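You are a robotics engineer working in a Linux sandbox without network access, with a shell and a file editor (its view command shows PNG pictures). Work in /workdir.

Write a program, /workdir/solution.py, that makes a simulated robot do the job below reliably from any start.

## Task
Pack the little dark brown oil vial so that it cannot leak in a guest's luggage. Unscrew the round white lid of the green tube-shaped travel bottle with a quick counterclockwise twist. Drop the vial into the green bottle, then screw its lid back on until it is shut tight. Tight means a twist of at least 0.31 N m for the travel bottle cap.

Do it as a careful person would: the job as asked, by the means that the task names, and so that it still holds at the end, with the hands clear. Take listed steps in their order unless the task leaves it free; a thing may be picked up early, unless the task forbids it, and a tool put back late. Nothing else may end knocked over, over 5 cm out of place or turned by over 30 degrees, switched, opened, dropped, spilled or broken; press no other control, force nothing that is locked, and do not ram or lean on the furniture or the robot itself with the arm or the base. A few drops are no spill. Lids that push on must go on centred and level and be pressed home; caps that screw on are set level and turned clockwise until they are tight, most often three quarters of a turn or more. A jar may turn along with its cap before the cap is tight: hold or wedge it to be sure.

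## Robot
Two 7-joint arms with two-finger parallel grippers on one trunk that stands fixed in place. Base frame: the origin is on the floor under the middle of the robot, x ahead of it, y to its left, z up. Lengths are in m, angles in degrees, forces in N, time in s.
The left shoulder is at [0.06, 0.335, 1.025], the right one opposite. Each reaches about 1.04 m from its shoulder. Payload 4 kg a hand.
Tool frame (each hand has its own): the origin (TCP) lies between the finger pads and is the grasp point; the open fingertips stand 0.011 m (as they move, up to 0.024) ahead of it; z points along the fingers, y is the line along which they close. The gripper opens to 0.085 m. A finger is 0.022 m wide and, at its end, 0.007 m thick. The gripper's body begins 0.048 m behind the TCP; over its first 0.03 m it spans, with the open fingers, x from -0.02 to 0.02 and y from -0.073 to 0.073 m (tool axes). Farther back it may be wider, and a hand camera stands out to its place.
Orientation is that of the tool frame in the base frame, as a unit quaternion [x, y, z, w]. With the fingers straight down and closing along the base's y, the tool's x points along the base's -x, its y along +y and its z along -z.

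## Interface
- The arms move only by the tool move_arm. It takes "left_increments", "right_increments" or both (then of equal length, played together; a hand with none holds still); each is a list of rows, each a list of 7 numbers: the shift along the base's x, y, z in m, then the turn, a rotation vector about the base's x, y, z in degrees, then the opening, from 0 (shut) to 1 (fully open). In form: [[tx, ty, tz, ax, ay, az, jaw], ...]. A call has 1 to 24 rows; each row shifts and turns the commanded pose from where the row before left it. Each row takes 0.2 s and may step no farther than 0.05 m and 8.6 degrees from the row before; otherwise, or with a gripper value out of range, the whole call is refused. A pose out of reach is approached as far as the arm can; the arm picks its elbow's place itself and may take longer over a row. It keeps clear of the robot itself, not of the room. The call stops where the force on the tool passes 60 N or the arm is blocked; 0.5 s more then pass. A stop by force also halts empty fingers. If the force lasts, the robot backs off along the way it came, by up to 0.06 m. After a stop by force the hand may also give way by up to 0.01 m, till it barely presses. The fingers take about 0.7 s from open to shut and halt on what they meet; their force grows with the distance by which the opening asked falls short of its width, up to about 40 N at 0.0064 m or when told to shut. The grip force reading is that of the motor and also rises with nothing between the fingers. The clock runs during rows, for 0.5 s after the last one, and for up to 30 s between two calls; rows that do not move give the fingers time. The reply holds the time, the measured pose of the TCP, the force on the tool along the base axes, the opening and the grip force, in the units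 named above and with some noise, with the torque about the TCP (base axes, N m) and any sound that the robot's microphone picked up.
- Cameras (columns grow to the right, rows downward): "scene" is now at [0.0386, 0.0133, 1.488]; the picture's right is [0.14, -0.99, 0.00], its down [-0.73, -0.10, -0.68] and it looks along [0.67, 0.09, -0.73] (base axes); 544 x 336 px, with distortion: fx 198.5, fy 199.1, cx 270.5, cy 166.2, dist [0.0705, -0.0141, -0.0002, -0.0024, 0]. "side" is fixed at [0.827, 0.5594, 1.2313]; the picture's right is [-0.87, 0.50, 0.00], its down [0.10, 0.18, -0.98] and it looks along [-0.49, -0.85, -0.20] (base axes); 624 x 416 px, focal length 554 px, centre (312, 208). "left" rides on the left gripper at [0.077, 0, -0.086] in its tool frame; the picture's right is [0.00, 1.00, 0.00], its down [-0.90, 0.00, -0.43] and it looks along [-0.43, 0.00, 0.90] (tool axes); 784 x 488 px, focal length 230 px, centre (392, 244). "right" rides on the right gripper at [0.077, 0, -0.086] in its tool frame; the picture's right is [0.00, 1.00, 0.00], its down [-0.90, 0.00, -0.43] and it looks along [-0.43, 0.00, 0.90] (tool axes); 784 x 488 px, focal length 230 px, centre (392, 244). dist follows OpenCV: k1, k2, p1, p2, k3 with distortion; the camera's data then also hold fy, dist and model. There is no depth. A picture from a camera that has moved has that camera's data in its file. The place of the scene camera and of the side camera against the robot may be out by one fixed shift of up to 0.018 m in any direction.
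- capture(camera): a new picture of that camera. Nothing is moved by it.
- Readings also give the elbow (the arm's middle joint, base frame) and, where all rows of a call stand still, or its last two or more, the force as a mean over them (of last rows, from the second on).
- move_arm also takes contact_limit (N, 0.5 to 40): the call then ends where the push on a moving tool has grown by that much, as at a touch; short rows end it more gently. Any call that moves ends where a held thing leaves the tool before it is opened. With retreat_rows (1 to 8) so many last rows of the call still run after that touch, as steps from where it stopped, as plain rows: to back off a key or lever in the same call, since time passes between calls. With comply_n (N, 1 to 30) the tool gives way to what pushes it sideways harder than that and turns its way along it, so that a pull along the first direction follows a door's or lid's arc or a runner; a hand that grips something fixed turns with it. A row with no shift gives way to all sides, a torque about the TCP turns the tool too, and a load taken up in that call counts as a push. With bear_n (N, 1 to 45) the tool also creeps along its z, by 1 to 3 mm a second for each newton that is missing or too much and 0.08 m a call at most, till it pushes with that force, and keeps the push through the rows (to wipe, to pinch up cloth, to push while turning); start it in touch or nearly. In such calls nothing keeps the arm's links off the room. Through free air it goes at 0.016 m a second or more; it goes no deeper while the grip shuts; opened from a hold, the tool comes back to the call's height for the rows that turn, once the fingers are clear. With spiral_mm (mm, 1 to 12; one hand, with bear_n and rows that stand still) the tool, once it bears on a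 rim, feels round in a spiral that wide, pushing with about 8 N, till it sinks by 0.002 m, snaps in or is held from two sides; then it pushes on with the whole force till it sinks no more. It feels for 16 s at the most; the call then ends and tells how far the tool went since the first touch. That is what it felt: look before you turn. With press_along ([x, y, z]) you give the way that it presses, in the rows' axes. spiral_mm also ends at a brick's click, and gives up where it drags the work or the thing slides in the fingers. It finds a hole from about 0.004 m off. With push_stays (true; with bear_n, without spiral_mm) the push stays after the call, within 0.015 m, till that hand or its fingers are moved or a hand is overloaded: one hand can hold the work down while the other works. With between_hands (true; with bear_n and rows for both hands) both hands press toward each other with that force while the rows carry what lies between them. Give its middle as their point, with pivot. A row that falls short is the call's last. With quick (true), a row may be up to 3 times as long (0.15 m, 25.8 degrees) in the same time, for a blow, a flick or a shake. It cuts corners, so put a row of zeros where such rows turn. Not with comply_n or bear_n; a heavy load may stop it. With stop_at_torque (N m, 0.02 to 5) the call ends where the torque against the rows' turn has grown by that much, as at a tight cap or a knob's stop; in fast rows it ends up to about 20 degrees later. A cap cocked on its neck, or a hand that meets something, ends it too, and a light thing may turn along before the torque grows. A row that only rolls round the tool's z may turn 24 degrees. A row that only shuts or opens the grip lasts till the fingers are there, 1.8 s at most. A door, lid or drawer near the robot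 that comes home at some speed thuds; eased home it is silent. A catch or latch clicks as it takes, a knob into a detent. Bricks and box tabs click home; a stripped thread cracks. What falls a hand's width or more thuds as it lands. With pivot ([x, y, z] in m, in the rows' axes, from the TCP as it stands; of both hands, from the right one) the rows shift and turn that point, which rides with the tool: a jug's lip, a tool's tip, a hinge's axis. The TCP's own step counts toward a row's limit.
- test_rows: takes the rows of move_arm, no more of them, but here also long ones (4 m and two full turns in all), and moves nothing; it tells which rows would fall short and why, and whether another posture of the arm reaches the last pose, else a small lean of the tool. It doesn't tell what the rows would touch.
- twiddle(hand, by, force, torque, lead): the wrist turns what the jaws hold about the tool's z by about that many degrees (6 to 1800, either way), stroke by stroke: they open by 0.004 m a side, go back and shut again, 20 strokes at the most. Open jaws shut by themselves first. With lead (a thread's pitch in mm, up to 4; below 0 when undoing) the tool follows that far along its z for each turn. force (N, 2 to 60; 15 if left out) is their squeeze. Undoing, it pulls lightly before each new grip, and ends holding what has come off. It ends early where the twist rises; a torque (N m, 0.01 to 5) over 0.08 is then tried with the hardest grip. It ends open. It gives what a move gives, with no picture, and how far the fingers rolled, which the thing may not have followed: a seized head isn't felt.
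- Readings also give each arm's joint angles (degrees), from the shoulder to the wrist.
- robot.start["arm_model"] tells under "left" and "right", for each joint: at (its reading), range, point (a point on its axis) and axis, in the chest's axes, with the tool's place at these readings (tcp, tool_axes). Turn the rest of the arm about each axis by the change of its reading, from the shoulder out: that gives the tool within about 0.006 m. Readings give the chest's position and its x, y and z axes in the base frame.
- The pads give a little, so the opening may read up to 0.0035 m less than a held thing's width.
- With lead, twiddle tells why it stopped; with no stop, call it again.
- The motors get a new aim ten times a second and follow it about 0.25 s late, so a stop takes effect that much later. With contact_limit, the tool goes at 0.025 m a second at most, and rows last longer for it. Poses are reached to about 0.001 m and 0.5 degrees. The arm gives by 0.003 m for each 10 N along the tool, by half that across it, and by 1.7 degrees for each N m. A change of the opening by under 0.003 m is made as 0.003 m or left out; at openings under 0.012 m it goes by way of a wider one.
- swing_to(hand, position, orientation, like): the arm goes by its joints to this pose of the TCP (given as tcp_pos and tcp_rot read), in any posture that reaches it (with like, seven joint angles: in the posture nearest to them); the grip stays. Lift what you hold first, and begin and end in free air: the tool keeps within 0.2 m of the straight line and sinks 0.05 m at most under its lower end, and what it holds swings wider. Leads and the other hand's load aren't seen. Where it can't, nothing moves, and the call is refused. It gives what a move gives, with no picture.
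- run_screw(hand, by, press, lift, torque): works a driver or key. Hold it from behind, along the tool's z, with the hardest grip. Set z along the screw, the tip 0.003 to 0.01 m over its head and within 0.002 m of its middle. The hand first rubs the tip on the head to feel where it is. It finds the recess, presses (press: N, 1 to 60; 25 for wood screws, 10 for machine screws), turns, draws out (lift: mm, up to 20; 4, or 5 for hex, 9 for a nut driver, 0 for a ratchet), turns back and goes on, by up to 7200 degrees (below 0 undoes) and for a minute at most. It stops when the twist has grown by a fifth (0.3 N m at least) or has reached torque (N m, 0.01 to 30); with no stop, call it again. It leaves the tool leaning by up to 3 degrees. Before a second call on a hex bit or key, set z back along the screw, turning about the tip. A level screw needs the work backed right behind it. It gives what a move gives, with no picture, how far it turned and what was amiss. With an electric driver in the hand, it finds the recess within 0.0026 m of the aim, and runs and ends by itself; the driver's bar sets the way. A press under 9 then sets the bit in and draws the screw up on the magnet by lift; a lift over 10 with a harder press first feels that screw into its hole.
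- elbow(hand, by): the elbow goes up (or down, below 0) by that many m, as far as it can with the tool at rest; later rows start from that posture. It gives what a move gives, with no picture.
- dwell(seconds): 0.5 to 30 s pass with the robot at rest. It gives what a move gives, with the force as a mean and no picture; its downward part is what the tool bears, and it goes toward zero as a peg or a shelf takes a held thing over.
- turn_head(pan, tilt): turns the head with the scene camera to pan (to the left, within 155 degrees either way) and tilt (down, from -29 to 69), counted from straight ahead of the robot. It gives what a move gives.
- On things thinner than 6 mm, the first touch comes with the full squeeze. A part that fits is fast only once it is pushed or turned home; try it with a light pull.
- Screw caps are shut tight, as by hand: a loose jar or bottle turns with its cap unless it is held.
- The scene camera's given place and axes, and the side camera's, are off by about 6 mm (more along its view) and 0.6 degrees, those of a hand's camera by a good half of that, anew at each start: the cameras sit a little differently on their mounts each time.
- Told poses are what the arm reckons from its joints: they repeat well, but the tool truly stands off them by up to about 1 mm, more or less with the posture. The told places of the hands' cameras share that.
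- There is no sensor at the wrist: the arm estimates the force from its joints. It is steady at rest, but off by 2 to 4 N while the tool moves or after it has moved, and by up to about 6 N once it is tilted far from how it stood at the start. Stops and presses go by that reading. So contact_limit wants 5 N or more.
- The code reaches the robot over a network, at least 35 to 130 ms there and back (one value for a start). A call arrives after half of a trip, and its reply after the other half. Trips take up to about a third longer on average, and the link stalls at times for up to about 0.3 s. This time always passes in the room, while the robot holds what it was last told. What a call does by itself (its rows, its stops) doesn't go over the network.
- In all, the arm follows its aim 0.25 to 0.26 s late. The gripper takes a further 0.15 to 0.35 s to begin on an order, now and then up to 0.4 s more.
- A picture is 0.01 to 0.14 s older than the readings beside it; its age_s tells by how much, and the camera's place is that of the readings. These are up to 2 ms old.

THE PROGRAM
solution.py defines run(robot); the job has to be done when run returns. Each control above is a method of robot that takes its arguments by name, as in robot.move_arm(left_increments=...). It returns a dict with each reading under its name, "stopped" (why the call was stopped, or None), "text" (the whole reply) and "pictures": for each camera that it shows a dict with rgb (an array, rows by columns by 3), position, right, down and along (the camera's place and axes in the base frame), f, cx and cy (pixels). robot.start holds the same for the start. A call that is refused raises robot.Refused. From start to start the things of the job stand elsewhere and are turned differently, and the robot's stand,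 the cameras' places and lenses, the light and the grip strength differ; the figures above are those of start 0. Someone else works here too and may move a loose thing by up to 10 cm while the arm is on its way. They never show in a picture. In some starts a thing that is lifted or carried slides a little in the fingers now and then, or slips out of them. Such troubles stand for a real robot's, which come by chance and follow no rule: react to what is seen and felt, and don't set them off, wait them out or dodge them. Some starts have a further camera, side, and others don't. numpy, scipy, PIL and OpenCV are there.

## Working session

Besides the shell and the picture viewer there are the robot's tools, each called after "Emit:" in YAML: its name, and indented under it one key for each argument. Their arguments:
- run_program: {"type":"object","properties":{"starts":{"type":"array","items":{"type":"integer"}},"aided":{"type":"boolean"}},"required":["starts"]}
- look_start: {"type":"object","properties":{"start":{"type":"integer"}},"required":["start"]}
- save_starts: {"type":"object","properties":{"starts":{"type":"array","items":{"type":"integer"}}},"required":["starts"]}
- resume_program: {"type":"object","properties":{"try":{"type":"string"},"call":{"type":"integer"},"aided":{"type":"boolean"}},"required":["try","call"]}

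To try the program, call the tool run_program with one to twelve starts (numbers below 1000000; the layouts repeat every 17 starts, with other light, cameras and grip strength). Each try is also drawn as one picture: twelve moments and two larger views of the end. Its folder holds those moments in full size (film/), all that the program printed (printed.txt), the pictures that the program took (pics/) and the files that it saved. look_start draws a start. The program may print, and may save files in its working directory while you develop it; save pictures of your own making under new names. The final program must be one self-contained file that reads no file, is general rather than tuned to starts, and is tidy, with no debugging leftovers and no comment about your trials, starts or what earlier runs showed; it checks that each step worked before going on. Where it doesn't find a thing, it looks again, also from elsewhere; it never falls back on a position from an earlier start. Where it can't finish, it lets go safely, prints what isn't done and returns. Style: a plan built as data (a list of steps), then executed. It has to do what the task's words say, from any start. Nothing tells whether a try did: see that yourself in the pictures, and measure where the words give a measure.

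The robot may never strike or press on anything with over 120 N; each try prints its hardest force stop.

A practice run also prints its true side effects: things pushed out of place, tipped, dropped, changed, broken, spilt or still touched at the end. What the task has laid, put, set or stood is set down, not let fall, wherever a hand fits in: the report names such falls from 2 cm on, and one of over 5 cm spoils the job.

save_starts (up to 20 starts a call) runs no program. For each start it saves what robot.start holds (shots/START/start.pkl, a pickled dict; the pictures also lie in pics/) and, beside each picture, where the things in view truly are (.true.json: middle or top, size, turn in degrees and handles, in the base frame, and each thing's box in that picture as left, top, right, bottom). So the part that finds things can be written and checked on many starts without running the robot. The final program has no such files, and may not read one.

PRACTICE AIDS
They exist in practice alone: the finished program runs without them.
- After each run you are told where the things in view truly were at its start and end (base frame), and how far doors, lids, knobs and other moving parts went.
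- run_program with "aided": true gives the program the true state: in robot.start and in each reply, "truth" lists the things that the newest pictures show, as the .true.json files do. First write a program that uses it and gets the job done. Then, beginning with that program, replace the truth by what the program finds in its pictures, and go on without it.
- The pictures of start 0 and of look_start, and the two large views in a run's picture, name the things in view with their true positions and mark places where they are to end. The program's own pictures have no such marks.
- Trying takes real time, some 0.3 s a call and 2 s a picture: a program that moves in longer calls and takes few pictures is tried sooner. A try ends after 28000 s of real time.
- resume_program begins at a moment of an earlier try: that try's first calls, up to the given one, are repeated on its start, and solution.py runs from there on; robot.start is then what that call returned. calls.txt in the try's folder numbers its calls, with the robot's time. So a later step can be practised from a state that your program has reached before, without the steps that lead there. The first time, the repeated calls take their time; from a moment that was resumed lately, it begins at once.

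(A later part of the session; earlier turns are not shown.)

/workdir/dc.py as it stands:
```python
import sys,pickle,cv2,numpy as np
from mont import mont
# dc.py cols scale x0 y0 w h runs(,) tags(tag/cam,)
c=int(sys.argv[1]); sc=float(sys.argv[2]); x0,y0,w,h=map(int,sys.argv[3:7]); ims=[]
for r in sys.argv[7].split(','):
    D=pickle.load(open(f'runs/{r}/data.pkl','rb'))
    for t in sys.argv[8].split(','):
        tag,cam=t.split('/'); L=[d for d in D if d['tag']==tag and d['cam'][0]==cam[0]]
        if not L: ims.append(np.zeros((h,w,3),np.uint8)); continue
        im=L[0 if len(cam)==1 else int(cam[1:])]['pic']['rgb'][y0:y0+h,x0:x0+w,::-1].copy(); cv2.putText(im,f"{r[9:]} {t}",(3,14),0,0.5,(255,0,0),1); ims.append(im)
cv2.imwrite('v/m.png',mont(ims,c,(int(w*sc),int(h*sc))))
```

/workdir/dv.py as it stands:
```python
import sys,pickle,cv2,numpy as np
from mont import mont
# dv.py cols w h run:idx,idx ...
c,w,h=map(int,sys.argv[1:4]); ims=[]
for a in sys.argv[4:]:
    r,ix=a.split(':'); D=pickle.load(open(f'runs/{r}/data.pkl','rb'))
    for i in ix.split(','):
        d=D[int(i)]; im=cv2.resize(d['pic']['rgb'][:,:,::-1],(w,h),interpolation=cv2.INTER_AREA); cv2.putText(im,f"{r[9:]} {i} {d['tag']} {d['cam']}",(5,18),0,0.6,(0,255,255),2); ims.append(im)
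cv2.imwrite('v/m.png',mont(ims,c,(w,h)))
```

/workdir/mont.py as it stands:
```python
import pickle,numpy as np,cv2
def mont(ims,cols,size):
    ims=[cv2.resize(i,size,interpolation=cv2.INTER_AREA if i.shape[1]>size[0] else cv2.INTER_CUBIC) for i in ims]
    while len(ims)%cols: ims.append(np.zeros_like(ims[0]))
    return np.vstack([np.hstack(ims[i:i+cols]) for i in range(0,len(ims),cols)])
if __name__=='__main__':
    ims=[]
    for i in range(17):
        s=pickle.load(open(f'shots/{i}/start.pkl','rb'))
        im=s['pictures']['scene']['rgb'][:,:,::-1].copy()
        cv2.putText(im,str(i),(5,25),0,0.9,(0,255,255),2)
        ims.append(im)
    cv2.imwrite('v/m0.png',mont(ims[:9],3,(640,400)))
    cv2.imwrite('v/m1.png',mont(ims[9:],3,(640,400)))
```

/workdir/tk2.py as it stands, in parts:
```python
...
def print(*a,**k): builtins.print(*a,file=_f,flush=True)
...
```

View /workdir/v/m.png

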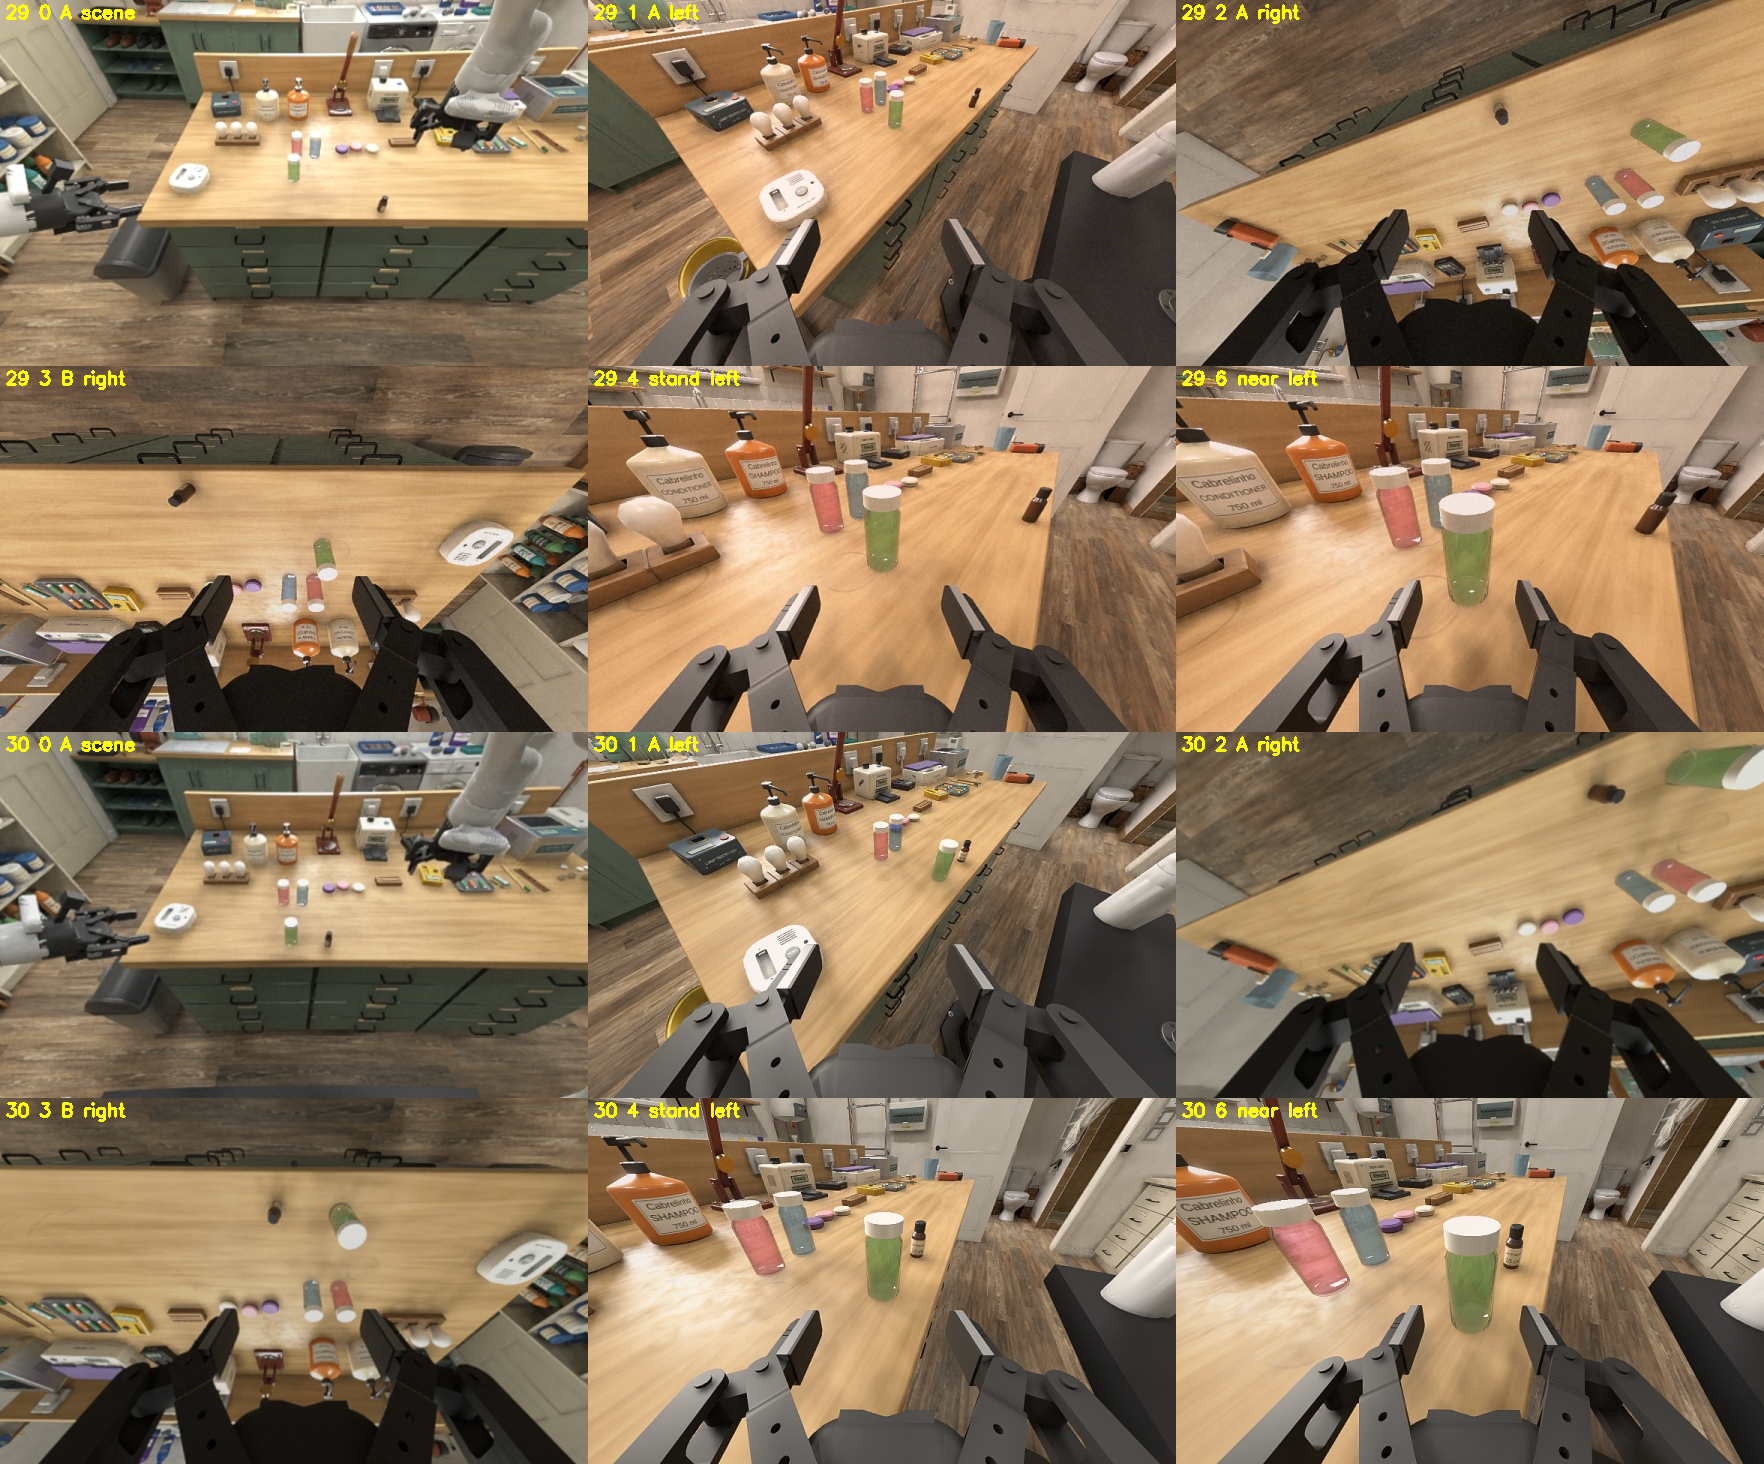

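```bash
cd /workdir && python dv.py 4 470 293 011_start29:11,12,13,14,15,18,19,22,23,24,25,26,28,29,31,33,34,35,36,37
```

```text
(no output)
```

View /workdir/v/m.png

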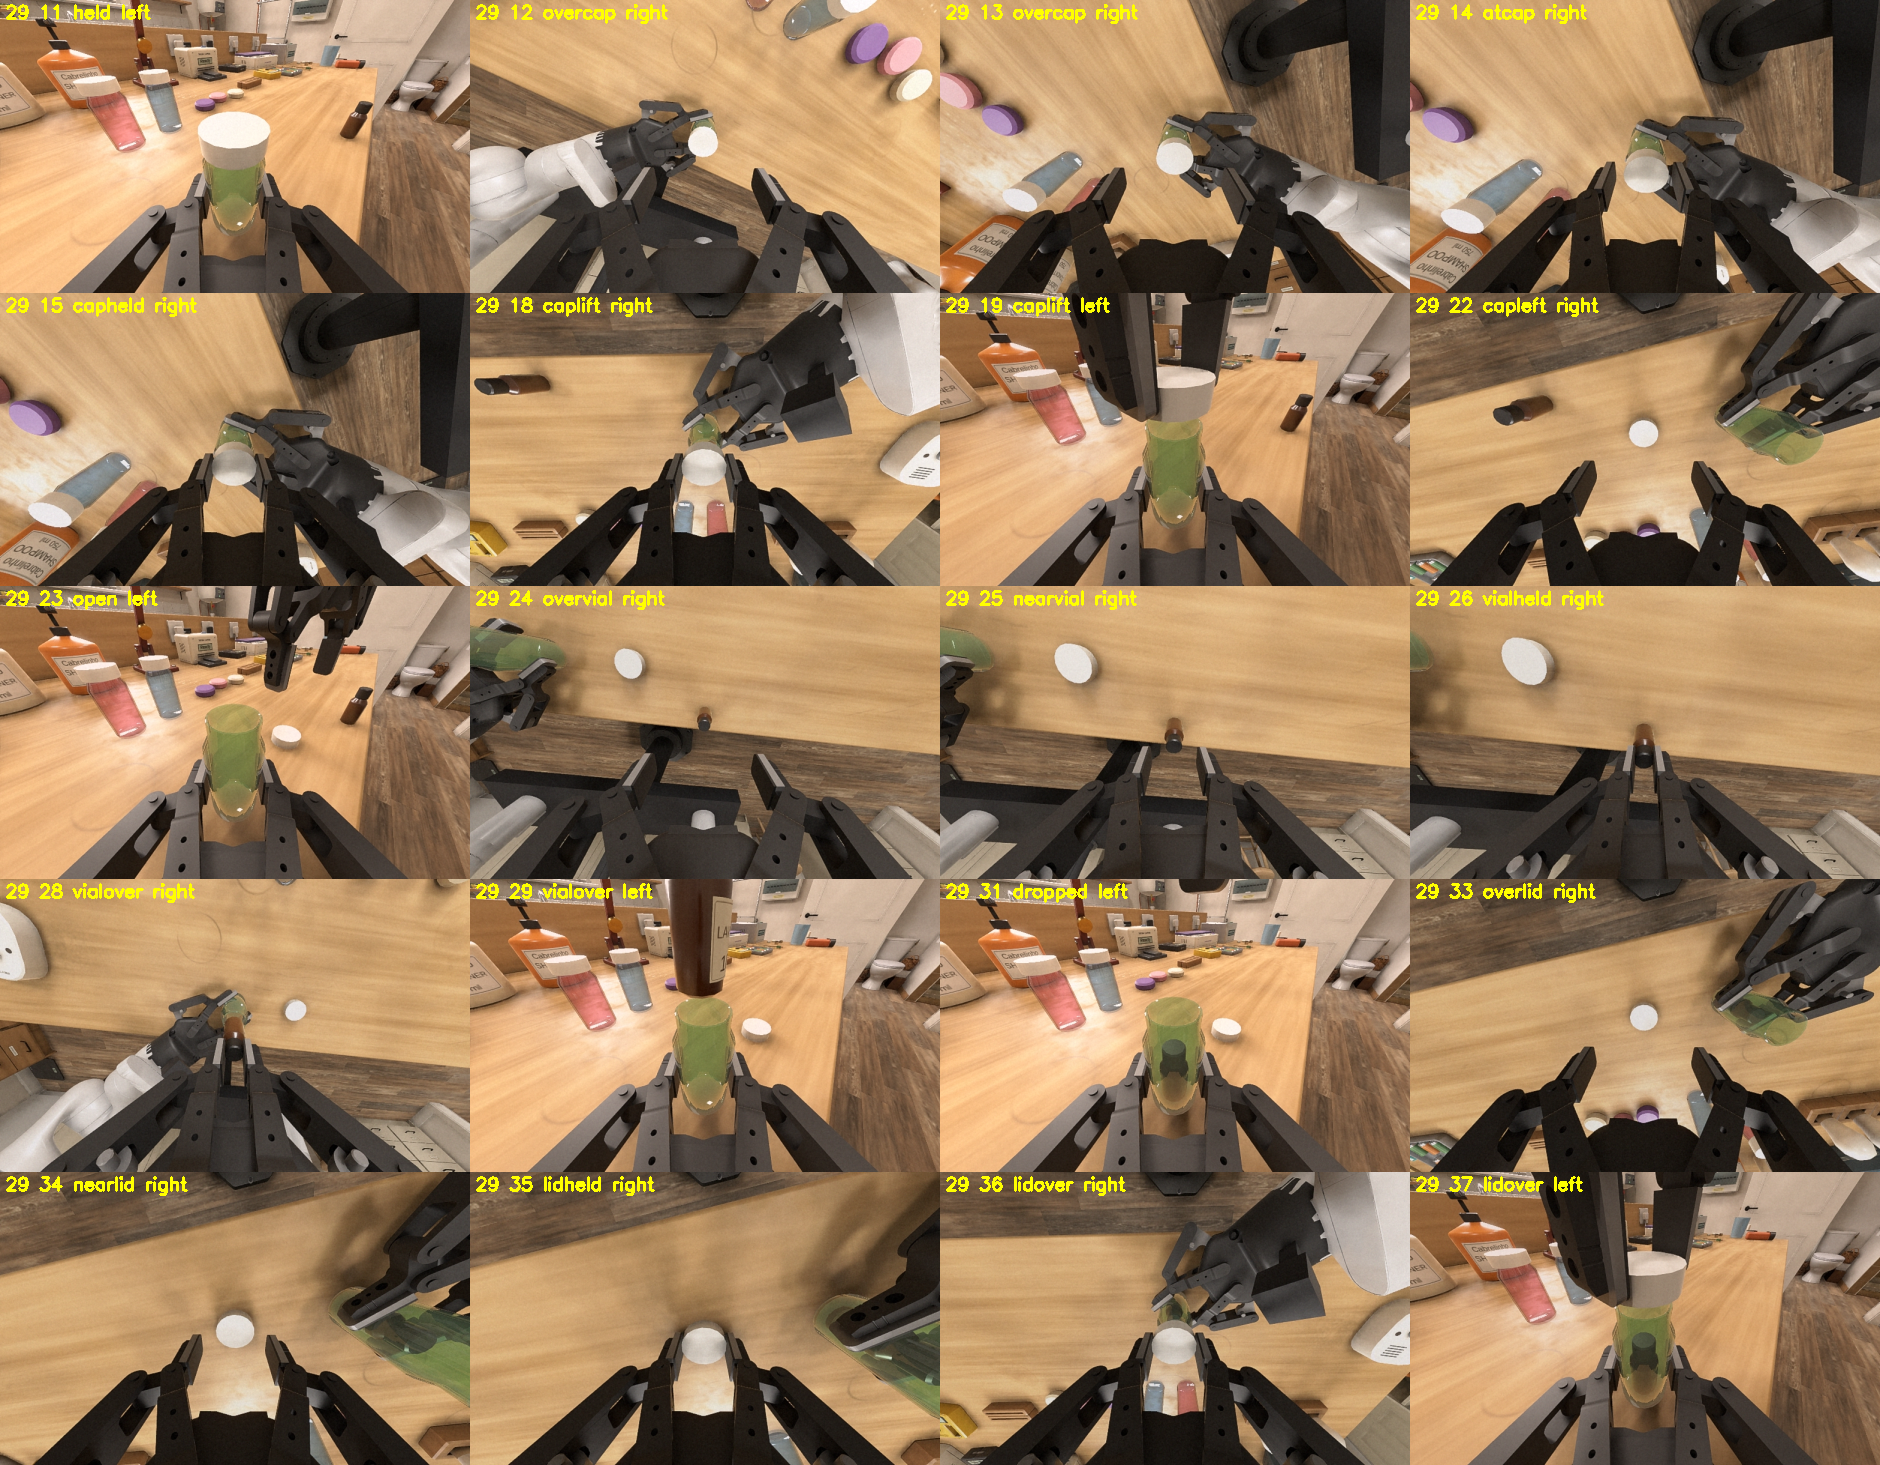

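```bash
cd /workdir && python dc.py 3 2 240 260 310 150 011_start29,011_start30,011_start31,011_start33 B/r,stand/l,overlid/r
```

```text
(no output)
```

View /workdir/v/m.png

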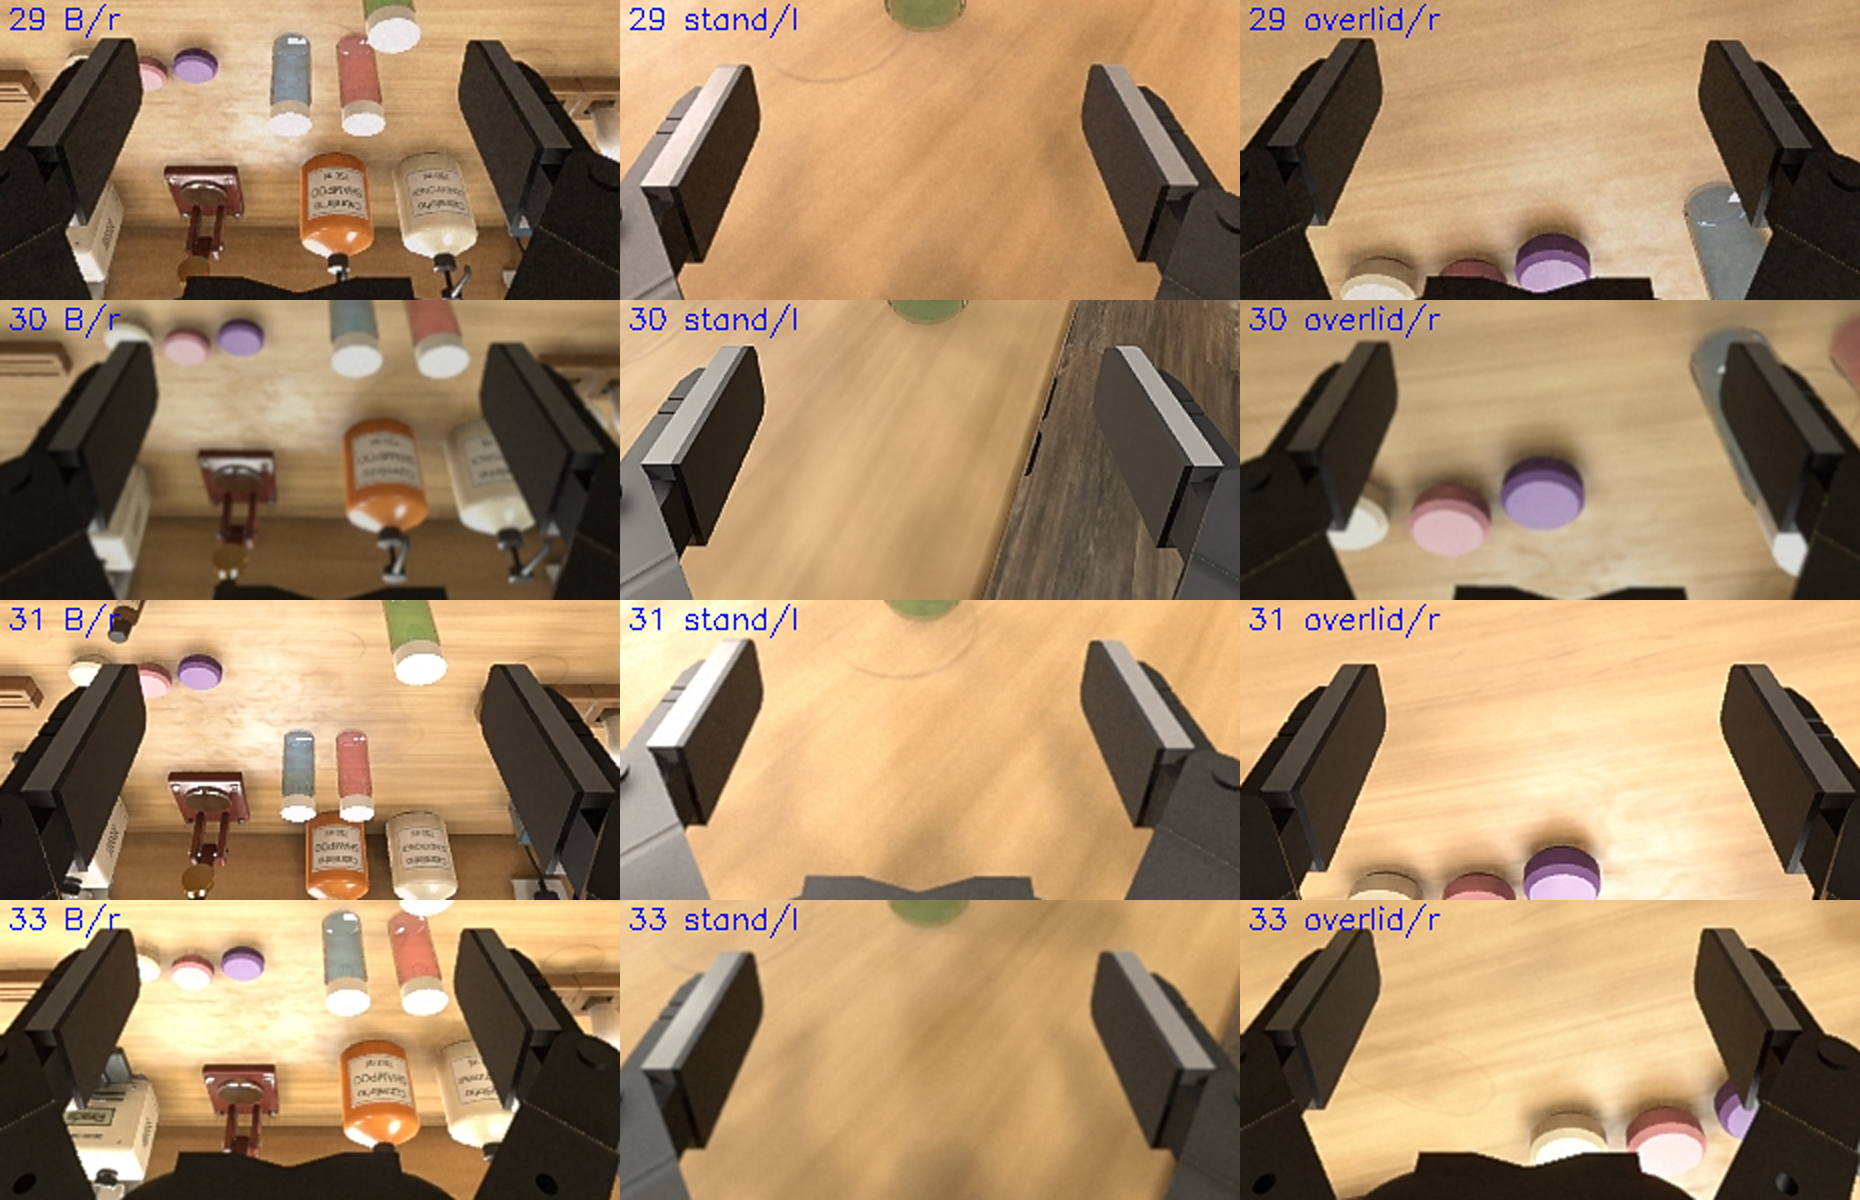

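```bash
cd /workdir && cat > ds.py <<'E'
import pickle,glob,numpy as np
from scipy.spatial.transform import Rotation as Rot
np.set_printoptions(precision=1,suppress=True,linewidth=200)
def load(r):
    D=pickle.load(open(f'runs/{r}/data.pkl','rb')); W={}
    for d in D:
        for t in d['truth'] or []:
            n=t['name']
            if 'vial' in n: W['vial']=t
            elif n.startswith('travel') and (t['yaw']!=90 or ('bottle' in W and np.linalg.norm(np.array(t['centre'][:2])-W['bottle']['centre'][:2])<0.01)): W['lid' if 'cap' in n else 'bottle']=t
        d['W']=dict(W)
    for d in D[:4]:
        d['W']={**D[3]['W'],**d['W']}
    return D
def tool(d,h): return np.array(d['now'][h+'_tcp_pos']),Rot.from_quat(d['now'][h+'_tcp_rot']).as_matrix()
FULL=[p.split('/')[1] for p in sorted(glob.glob('runs/01[01]*/data.pkl'))]
ALL=[p.split('/')[1] for p in sorted(glob.glob('runs/009*/data.pkl'))]+FULL
E
python - <<'E'
from ds import *
for r in FULL:
    D=load(r); s=r[9:]
    for d in D:
        k={'capheld':'lid','caplift':'lid','capcarry':'lid','lidheld':'lid','lidover':'lid','vialheld':'vial','viallift':'vial','vialover':'vial'}.get(d['tag']) if d['cam']=='right' else ('bottle' if d['tag'] in('carried',) else None)
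        if k:
            p,R=tool(d,d['cam']); s+=f" {d['tag'][:1]}{d['tag'][-4:]}{((np.array(d['W'][k]['centre'])-p)@R*1000).round()[[0,2]].astype(int)}{d['W'][k]['tilt']:.0f}"
    print(s)
for r in ALL:
    D=load(r); W=D[0]['W']; print(int(r[9:])%17, W['bottle']['centre'][:2],W['vial']['centre'][:2],end=' | ')
E
```

```text
23 cheld[ 0 17]0 clift[-2 17]0 carry[-2 17]0 vheld[ 0 44]1 vlift[ 0 44]0 vover[ 0 43]1 lheld[ 1 19]0 lover[ 1 18]0
24 cried[7 4]0 cheld[ 0 18]0 clift[ 0 18]0 carry[ 0 18]1 vheld[-10  37]1 vlift[-10  37]1 vover[-10  36]1 lheld[-1 18]0 lover[-1 17]0 cried[7 4]1
25 cried[8 5]0 cheld[ 0 17]0 clift[ 0 17]0 carry[-1 17]1 vheld[ 0 44]1 vlift[ 0 44]1 vover[-1 43]1 lheld[ 0 17]0 lover[ -8 122]169
26 cried[5 0]2 cheld[ 0 19]0 clift[ 0 18]0 carry[ 0 18]0 vheld[ 1 43]1 vlift[ 1 43]1 vover[ 0 43]1 lheld[-1 19]0 lover[ 0 19]0 cried[8 4]1
27 cried[7 3]1 cheld[ 0 18]0 clift[-1 18]0 carry[-1 18]0 vheld[ 0 43]0 vlift[ 0 44]0 vover[-1 44]0 lheld[ 0 18]0 lover[ 1 22]3 cried[7 2]1
28 cried[6 3]1 cheld[ 0 17]0 clift[ 0 18]0 carry[-1 17]1 vheld[ 1 64]90 vlift[ 0 80]90 vover[-34 190]90
29 cried[7 4]0 cheld[-1 18]0 clift[ 0 18]0 carry[-1 19]0 vheld[ 0 42]1 vlift[ 1 42]1 vover[ 0 41]1 lheld[ 0 19]0 lover[ 0 18]0 cried[8 2]0
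30 cheld[ 0 17]0 clift[ 1 16]0 carry[ 1 16]0 vheld[ 0 43]1 vlift[ 0 42]2 vover[-1 43]1 lheld[-1 18]0 lover[ 0 18]0
31 cried[8 4]0 cheld[ 0 18]0 clift[ 0 18]0 carry[ 17 133]0 vheld[-11  37]0 vlift[-11  37]1 vover[-11  37]1 lheld[ 0 19]0 lover[ 0 19]0 cried[-4  6]0
32 cried[7 4]0 cheld[-1 18]0 clift[-1 18]0 carry[-1 18]0 vheld[ 0 43]0 vlift[ 0 42]1 vover[ 0 45]0 lheld[ 1 18]0 lover[ 1 18]0 cried[7 5]1
33 cried[7 5]0 cheld[ 0 18]0 clift[-1 18]0 carry[-1 18]0 vheld[ 0 43]1 vlift[ 1 43]1 vover[ 0 43]1 lheld[ 0 19]0 lover[ 0 19]0 cried[-4  7]0
0 [0.667, -0.002] [0.522, -0.149] | 1 [0.626, -0.023] [0.651, -0.076] | 2 [0.669, 0.055] [0.57, -0.164] | 3 [0.56, -0.024] [0.514, -0.182] | 4 [0.586, 0.228] [0.634, -0.039] | 5 [0.78, 0.06] [0.669, -0.167] | 6 [0.563, 0.022] [0.576, -0.039] | 7 [0.673, 0.142] [0.714, -0.12] | 8 [0.677, -0.063] [0.608, -0.249] | 9 [0.531, 0.127] [0.505, -0.13] | 10 [0.538, 0.119] [0.538, -0.086] | 11 [0.56, 0.052] [0.585, -0.065] | 12 [0.674, -0.008] [0.535, -0.282] | 13 [0.519, 0.002] [0.508, -0.117] | 14 [0.704, 0.01] [0.71, -0.245] | 15 [0.628, -0.017] [0.66, -0.213] | 16 [0.636, 0.01] [0.534, -0.151] | 
```

```bash
cd /workdir && python - <<'E'
from ds import *
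import cv2
from mont import mont
ims=[]
def crop(r,tag,cam,k,w,h,i=0):
    D=load(r); d=[d for d in D if d['tag']==tag and d['cam']==cam][i]; p=d['pic']; q=np.array(d['W'][k]['centre'])-p['position']
    u=int(p['cx']+p['f']*(q@p['right'])/(q@p['along'])); v=int(p['cy']+p['f']*(q@p['down'])/(q@p['along']))
    im=cv2.copyMakeBorder(p['rgb'][:,:,::-1],200,200,200,200,0)[200+v-h//2:200+v+h//2,200+u-w//2:200+u+w//2]
    ims.append(cv2.resize(im,(360,360*h//w),interpolation=cv2.INTER_CUBIC))
crop('011_start29','near','left','bottle',140,180); crop('011_start29','open','left','bottle',180,232); crop('011_start29','vialover','left','vial',200,257);crop('011_start29','open','left','vial',80,103);crop('011_start29','overlid','right','bottle',200,257)
crop('011_start25','lost','right','lid',80,103); crop('011_start25','lidover','left','lid',80,103); crop('011_start31','overlid','right','lid',80,103); crop('011_start28','overvial','right','vial',110,142); crop('011_start33','overlid','right','lid',80,103)
cv2.imwrite('v/m.png',mont(ims,5,(360,463)))
for r in ('011_start31','011_start33'):
    print([(d['tag'],d['W']['bottle']['centre'],d['now']['left_tcp_pos'],d['now']['left_opening']) for d in load(r)[-3:]])
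E
```

```text
[('carried', [0.704, 0.01, 0.909], [0.7006, 0.0141, 0.9142], 0.0409), ('setdown', [0.704, 0.01, 0.908], [0.7009, 0.0141, 0.9026], 0.0595), ('end', [0.704, 0.01, 0.908], [0.6443, 0.0814, 0.9212], 0.0685)]
[('carried', [0.637, 0.01, 0.909], [0.6333, 0.0144, 0.9141], 0.0416), ('setdown', [0.637, 0.01, 0.908], [0.6332, 0.0133, 0.9013], 0.0593), ('end', [0.637, 0.01, 0.908], [0.5768, 0.0811, 0.9211], 0.068)]
```

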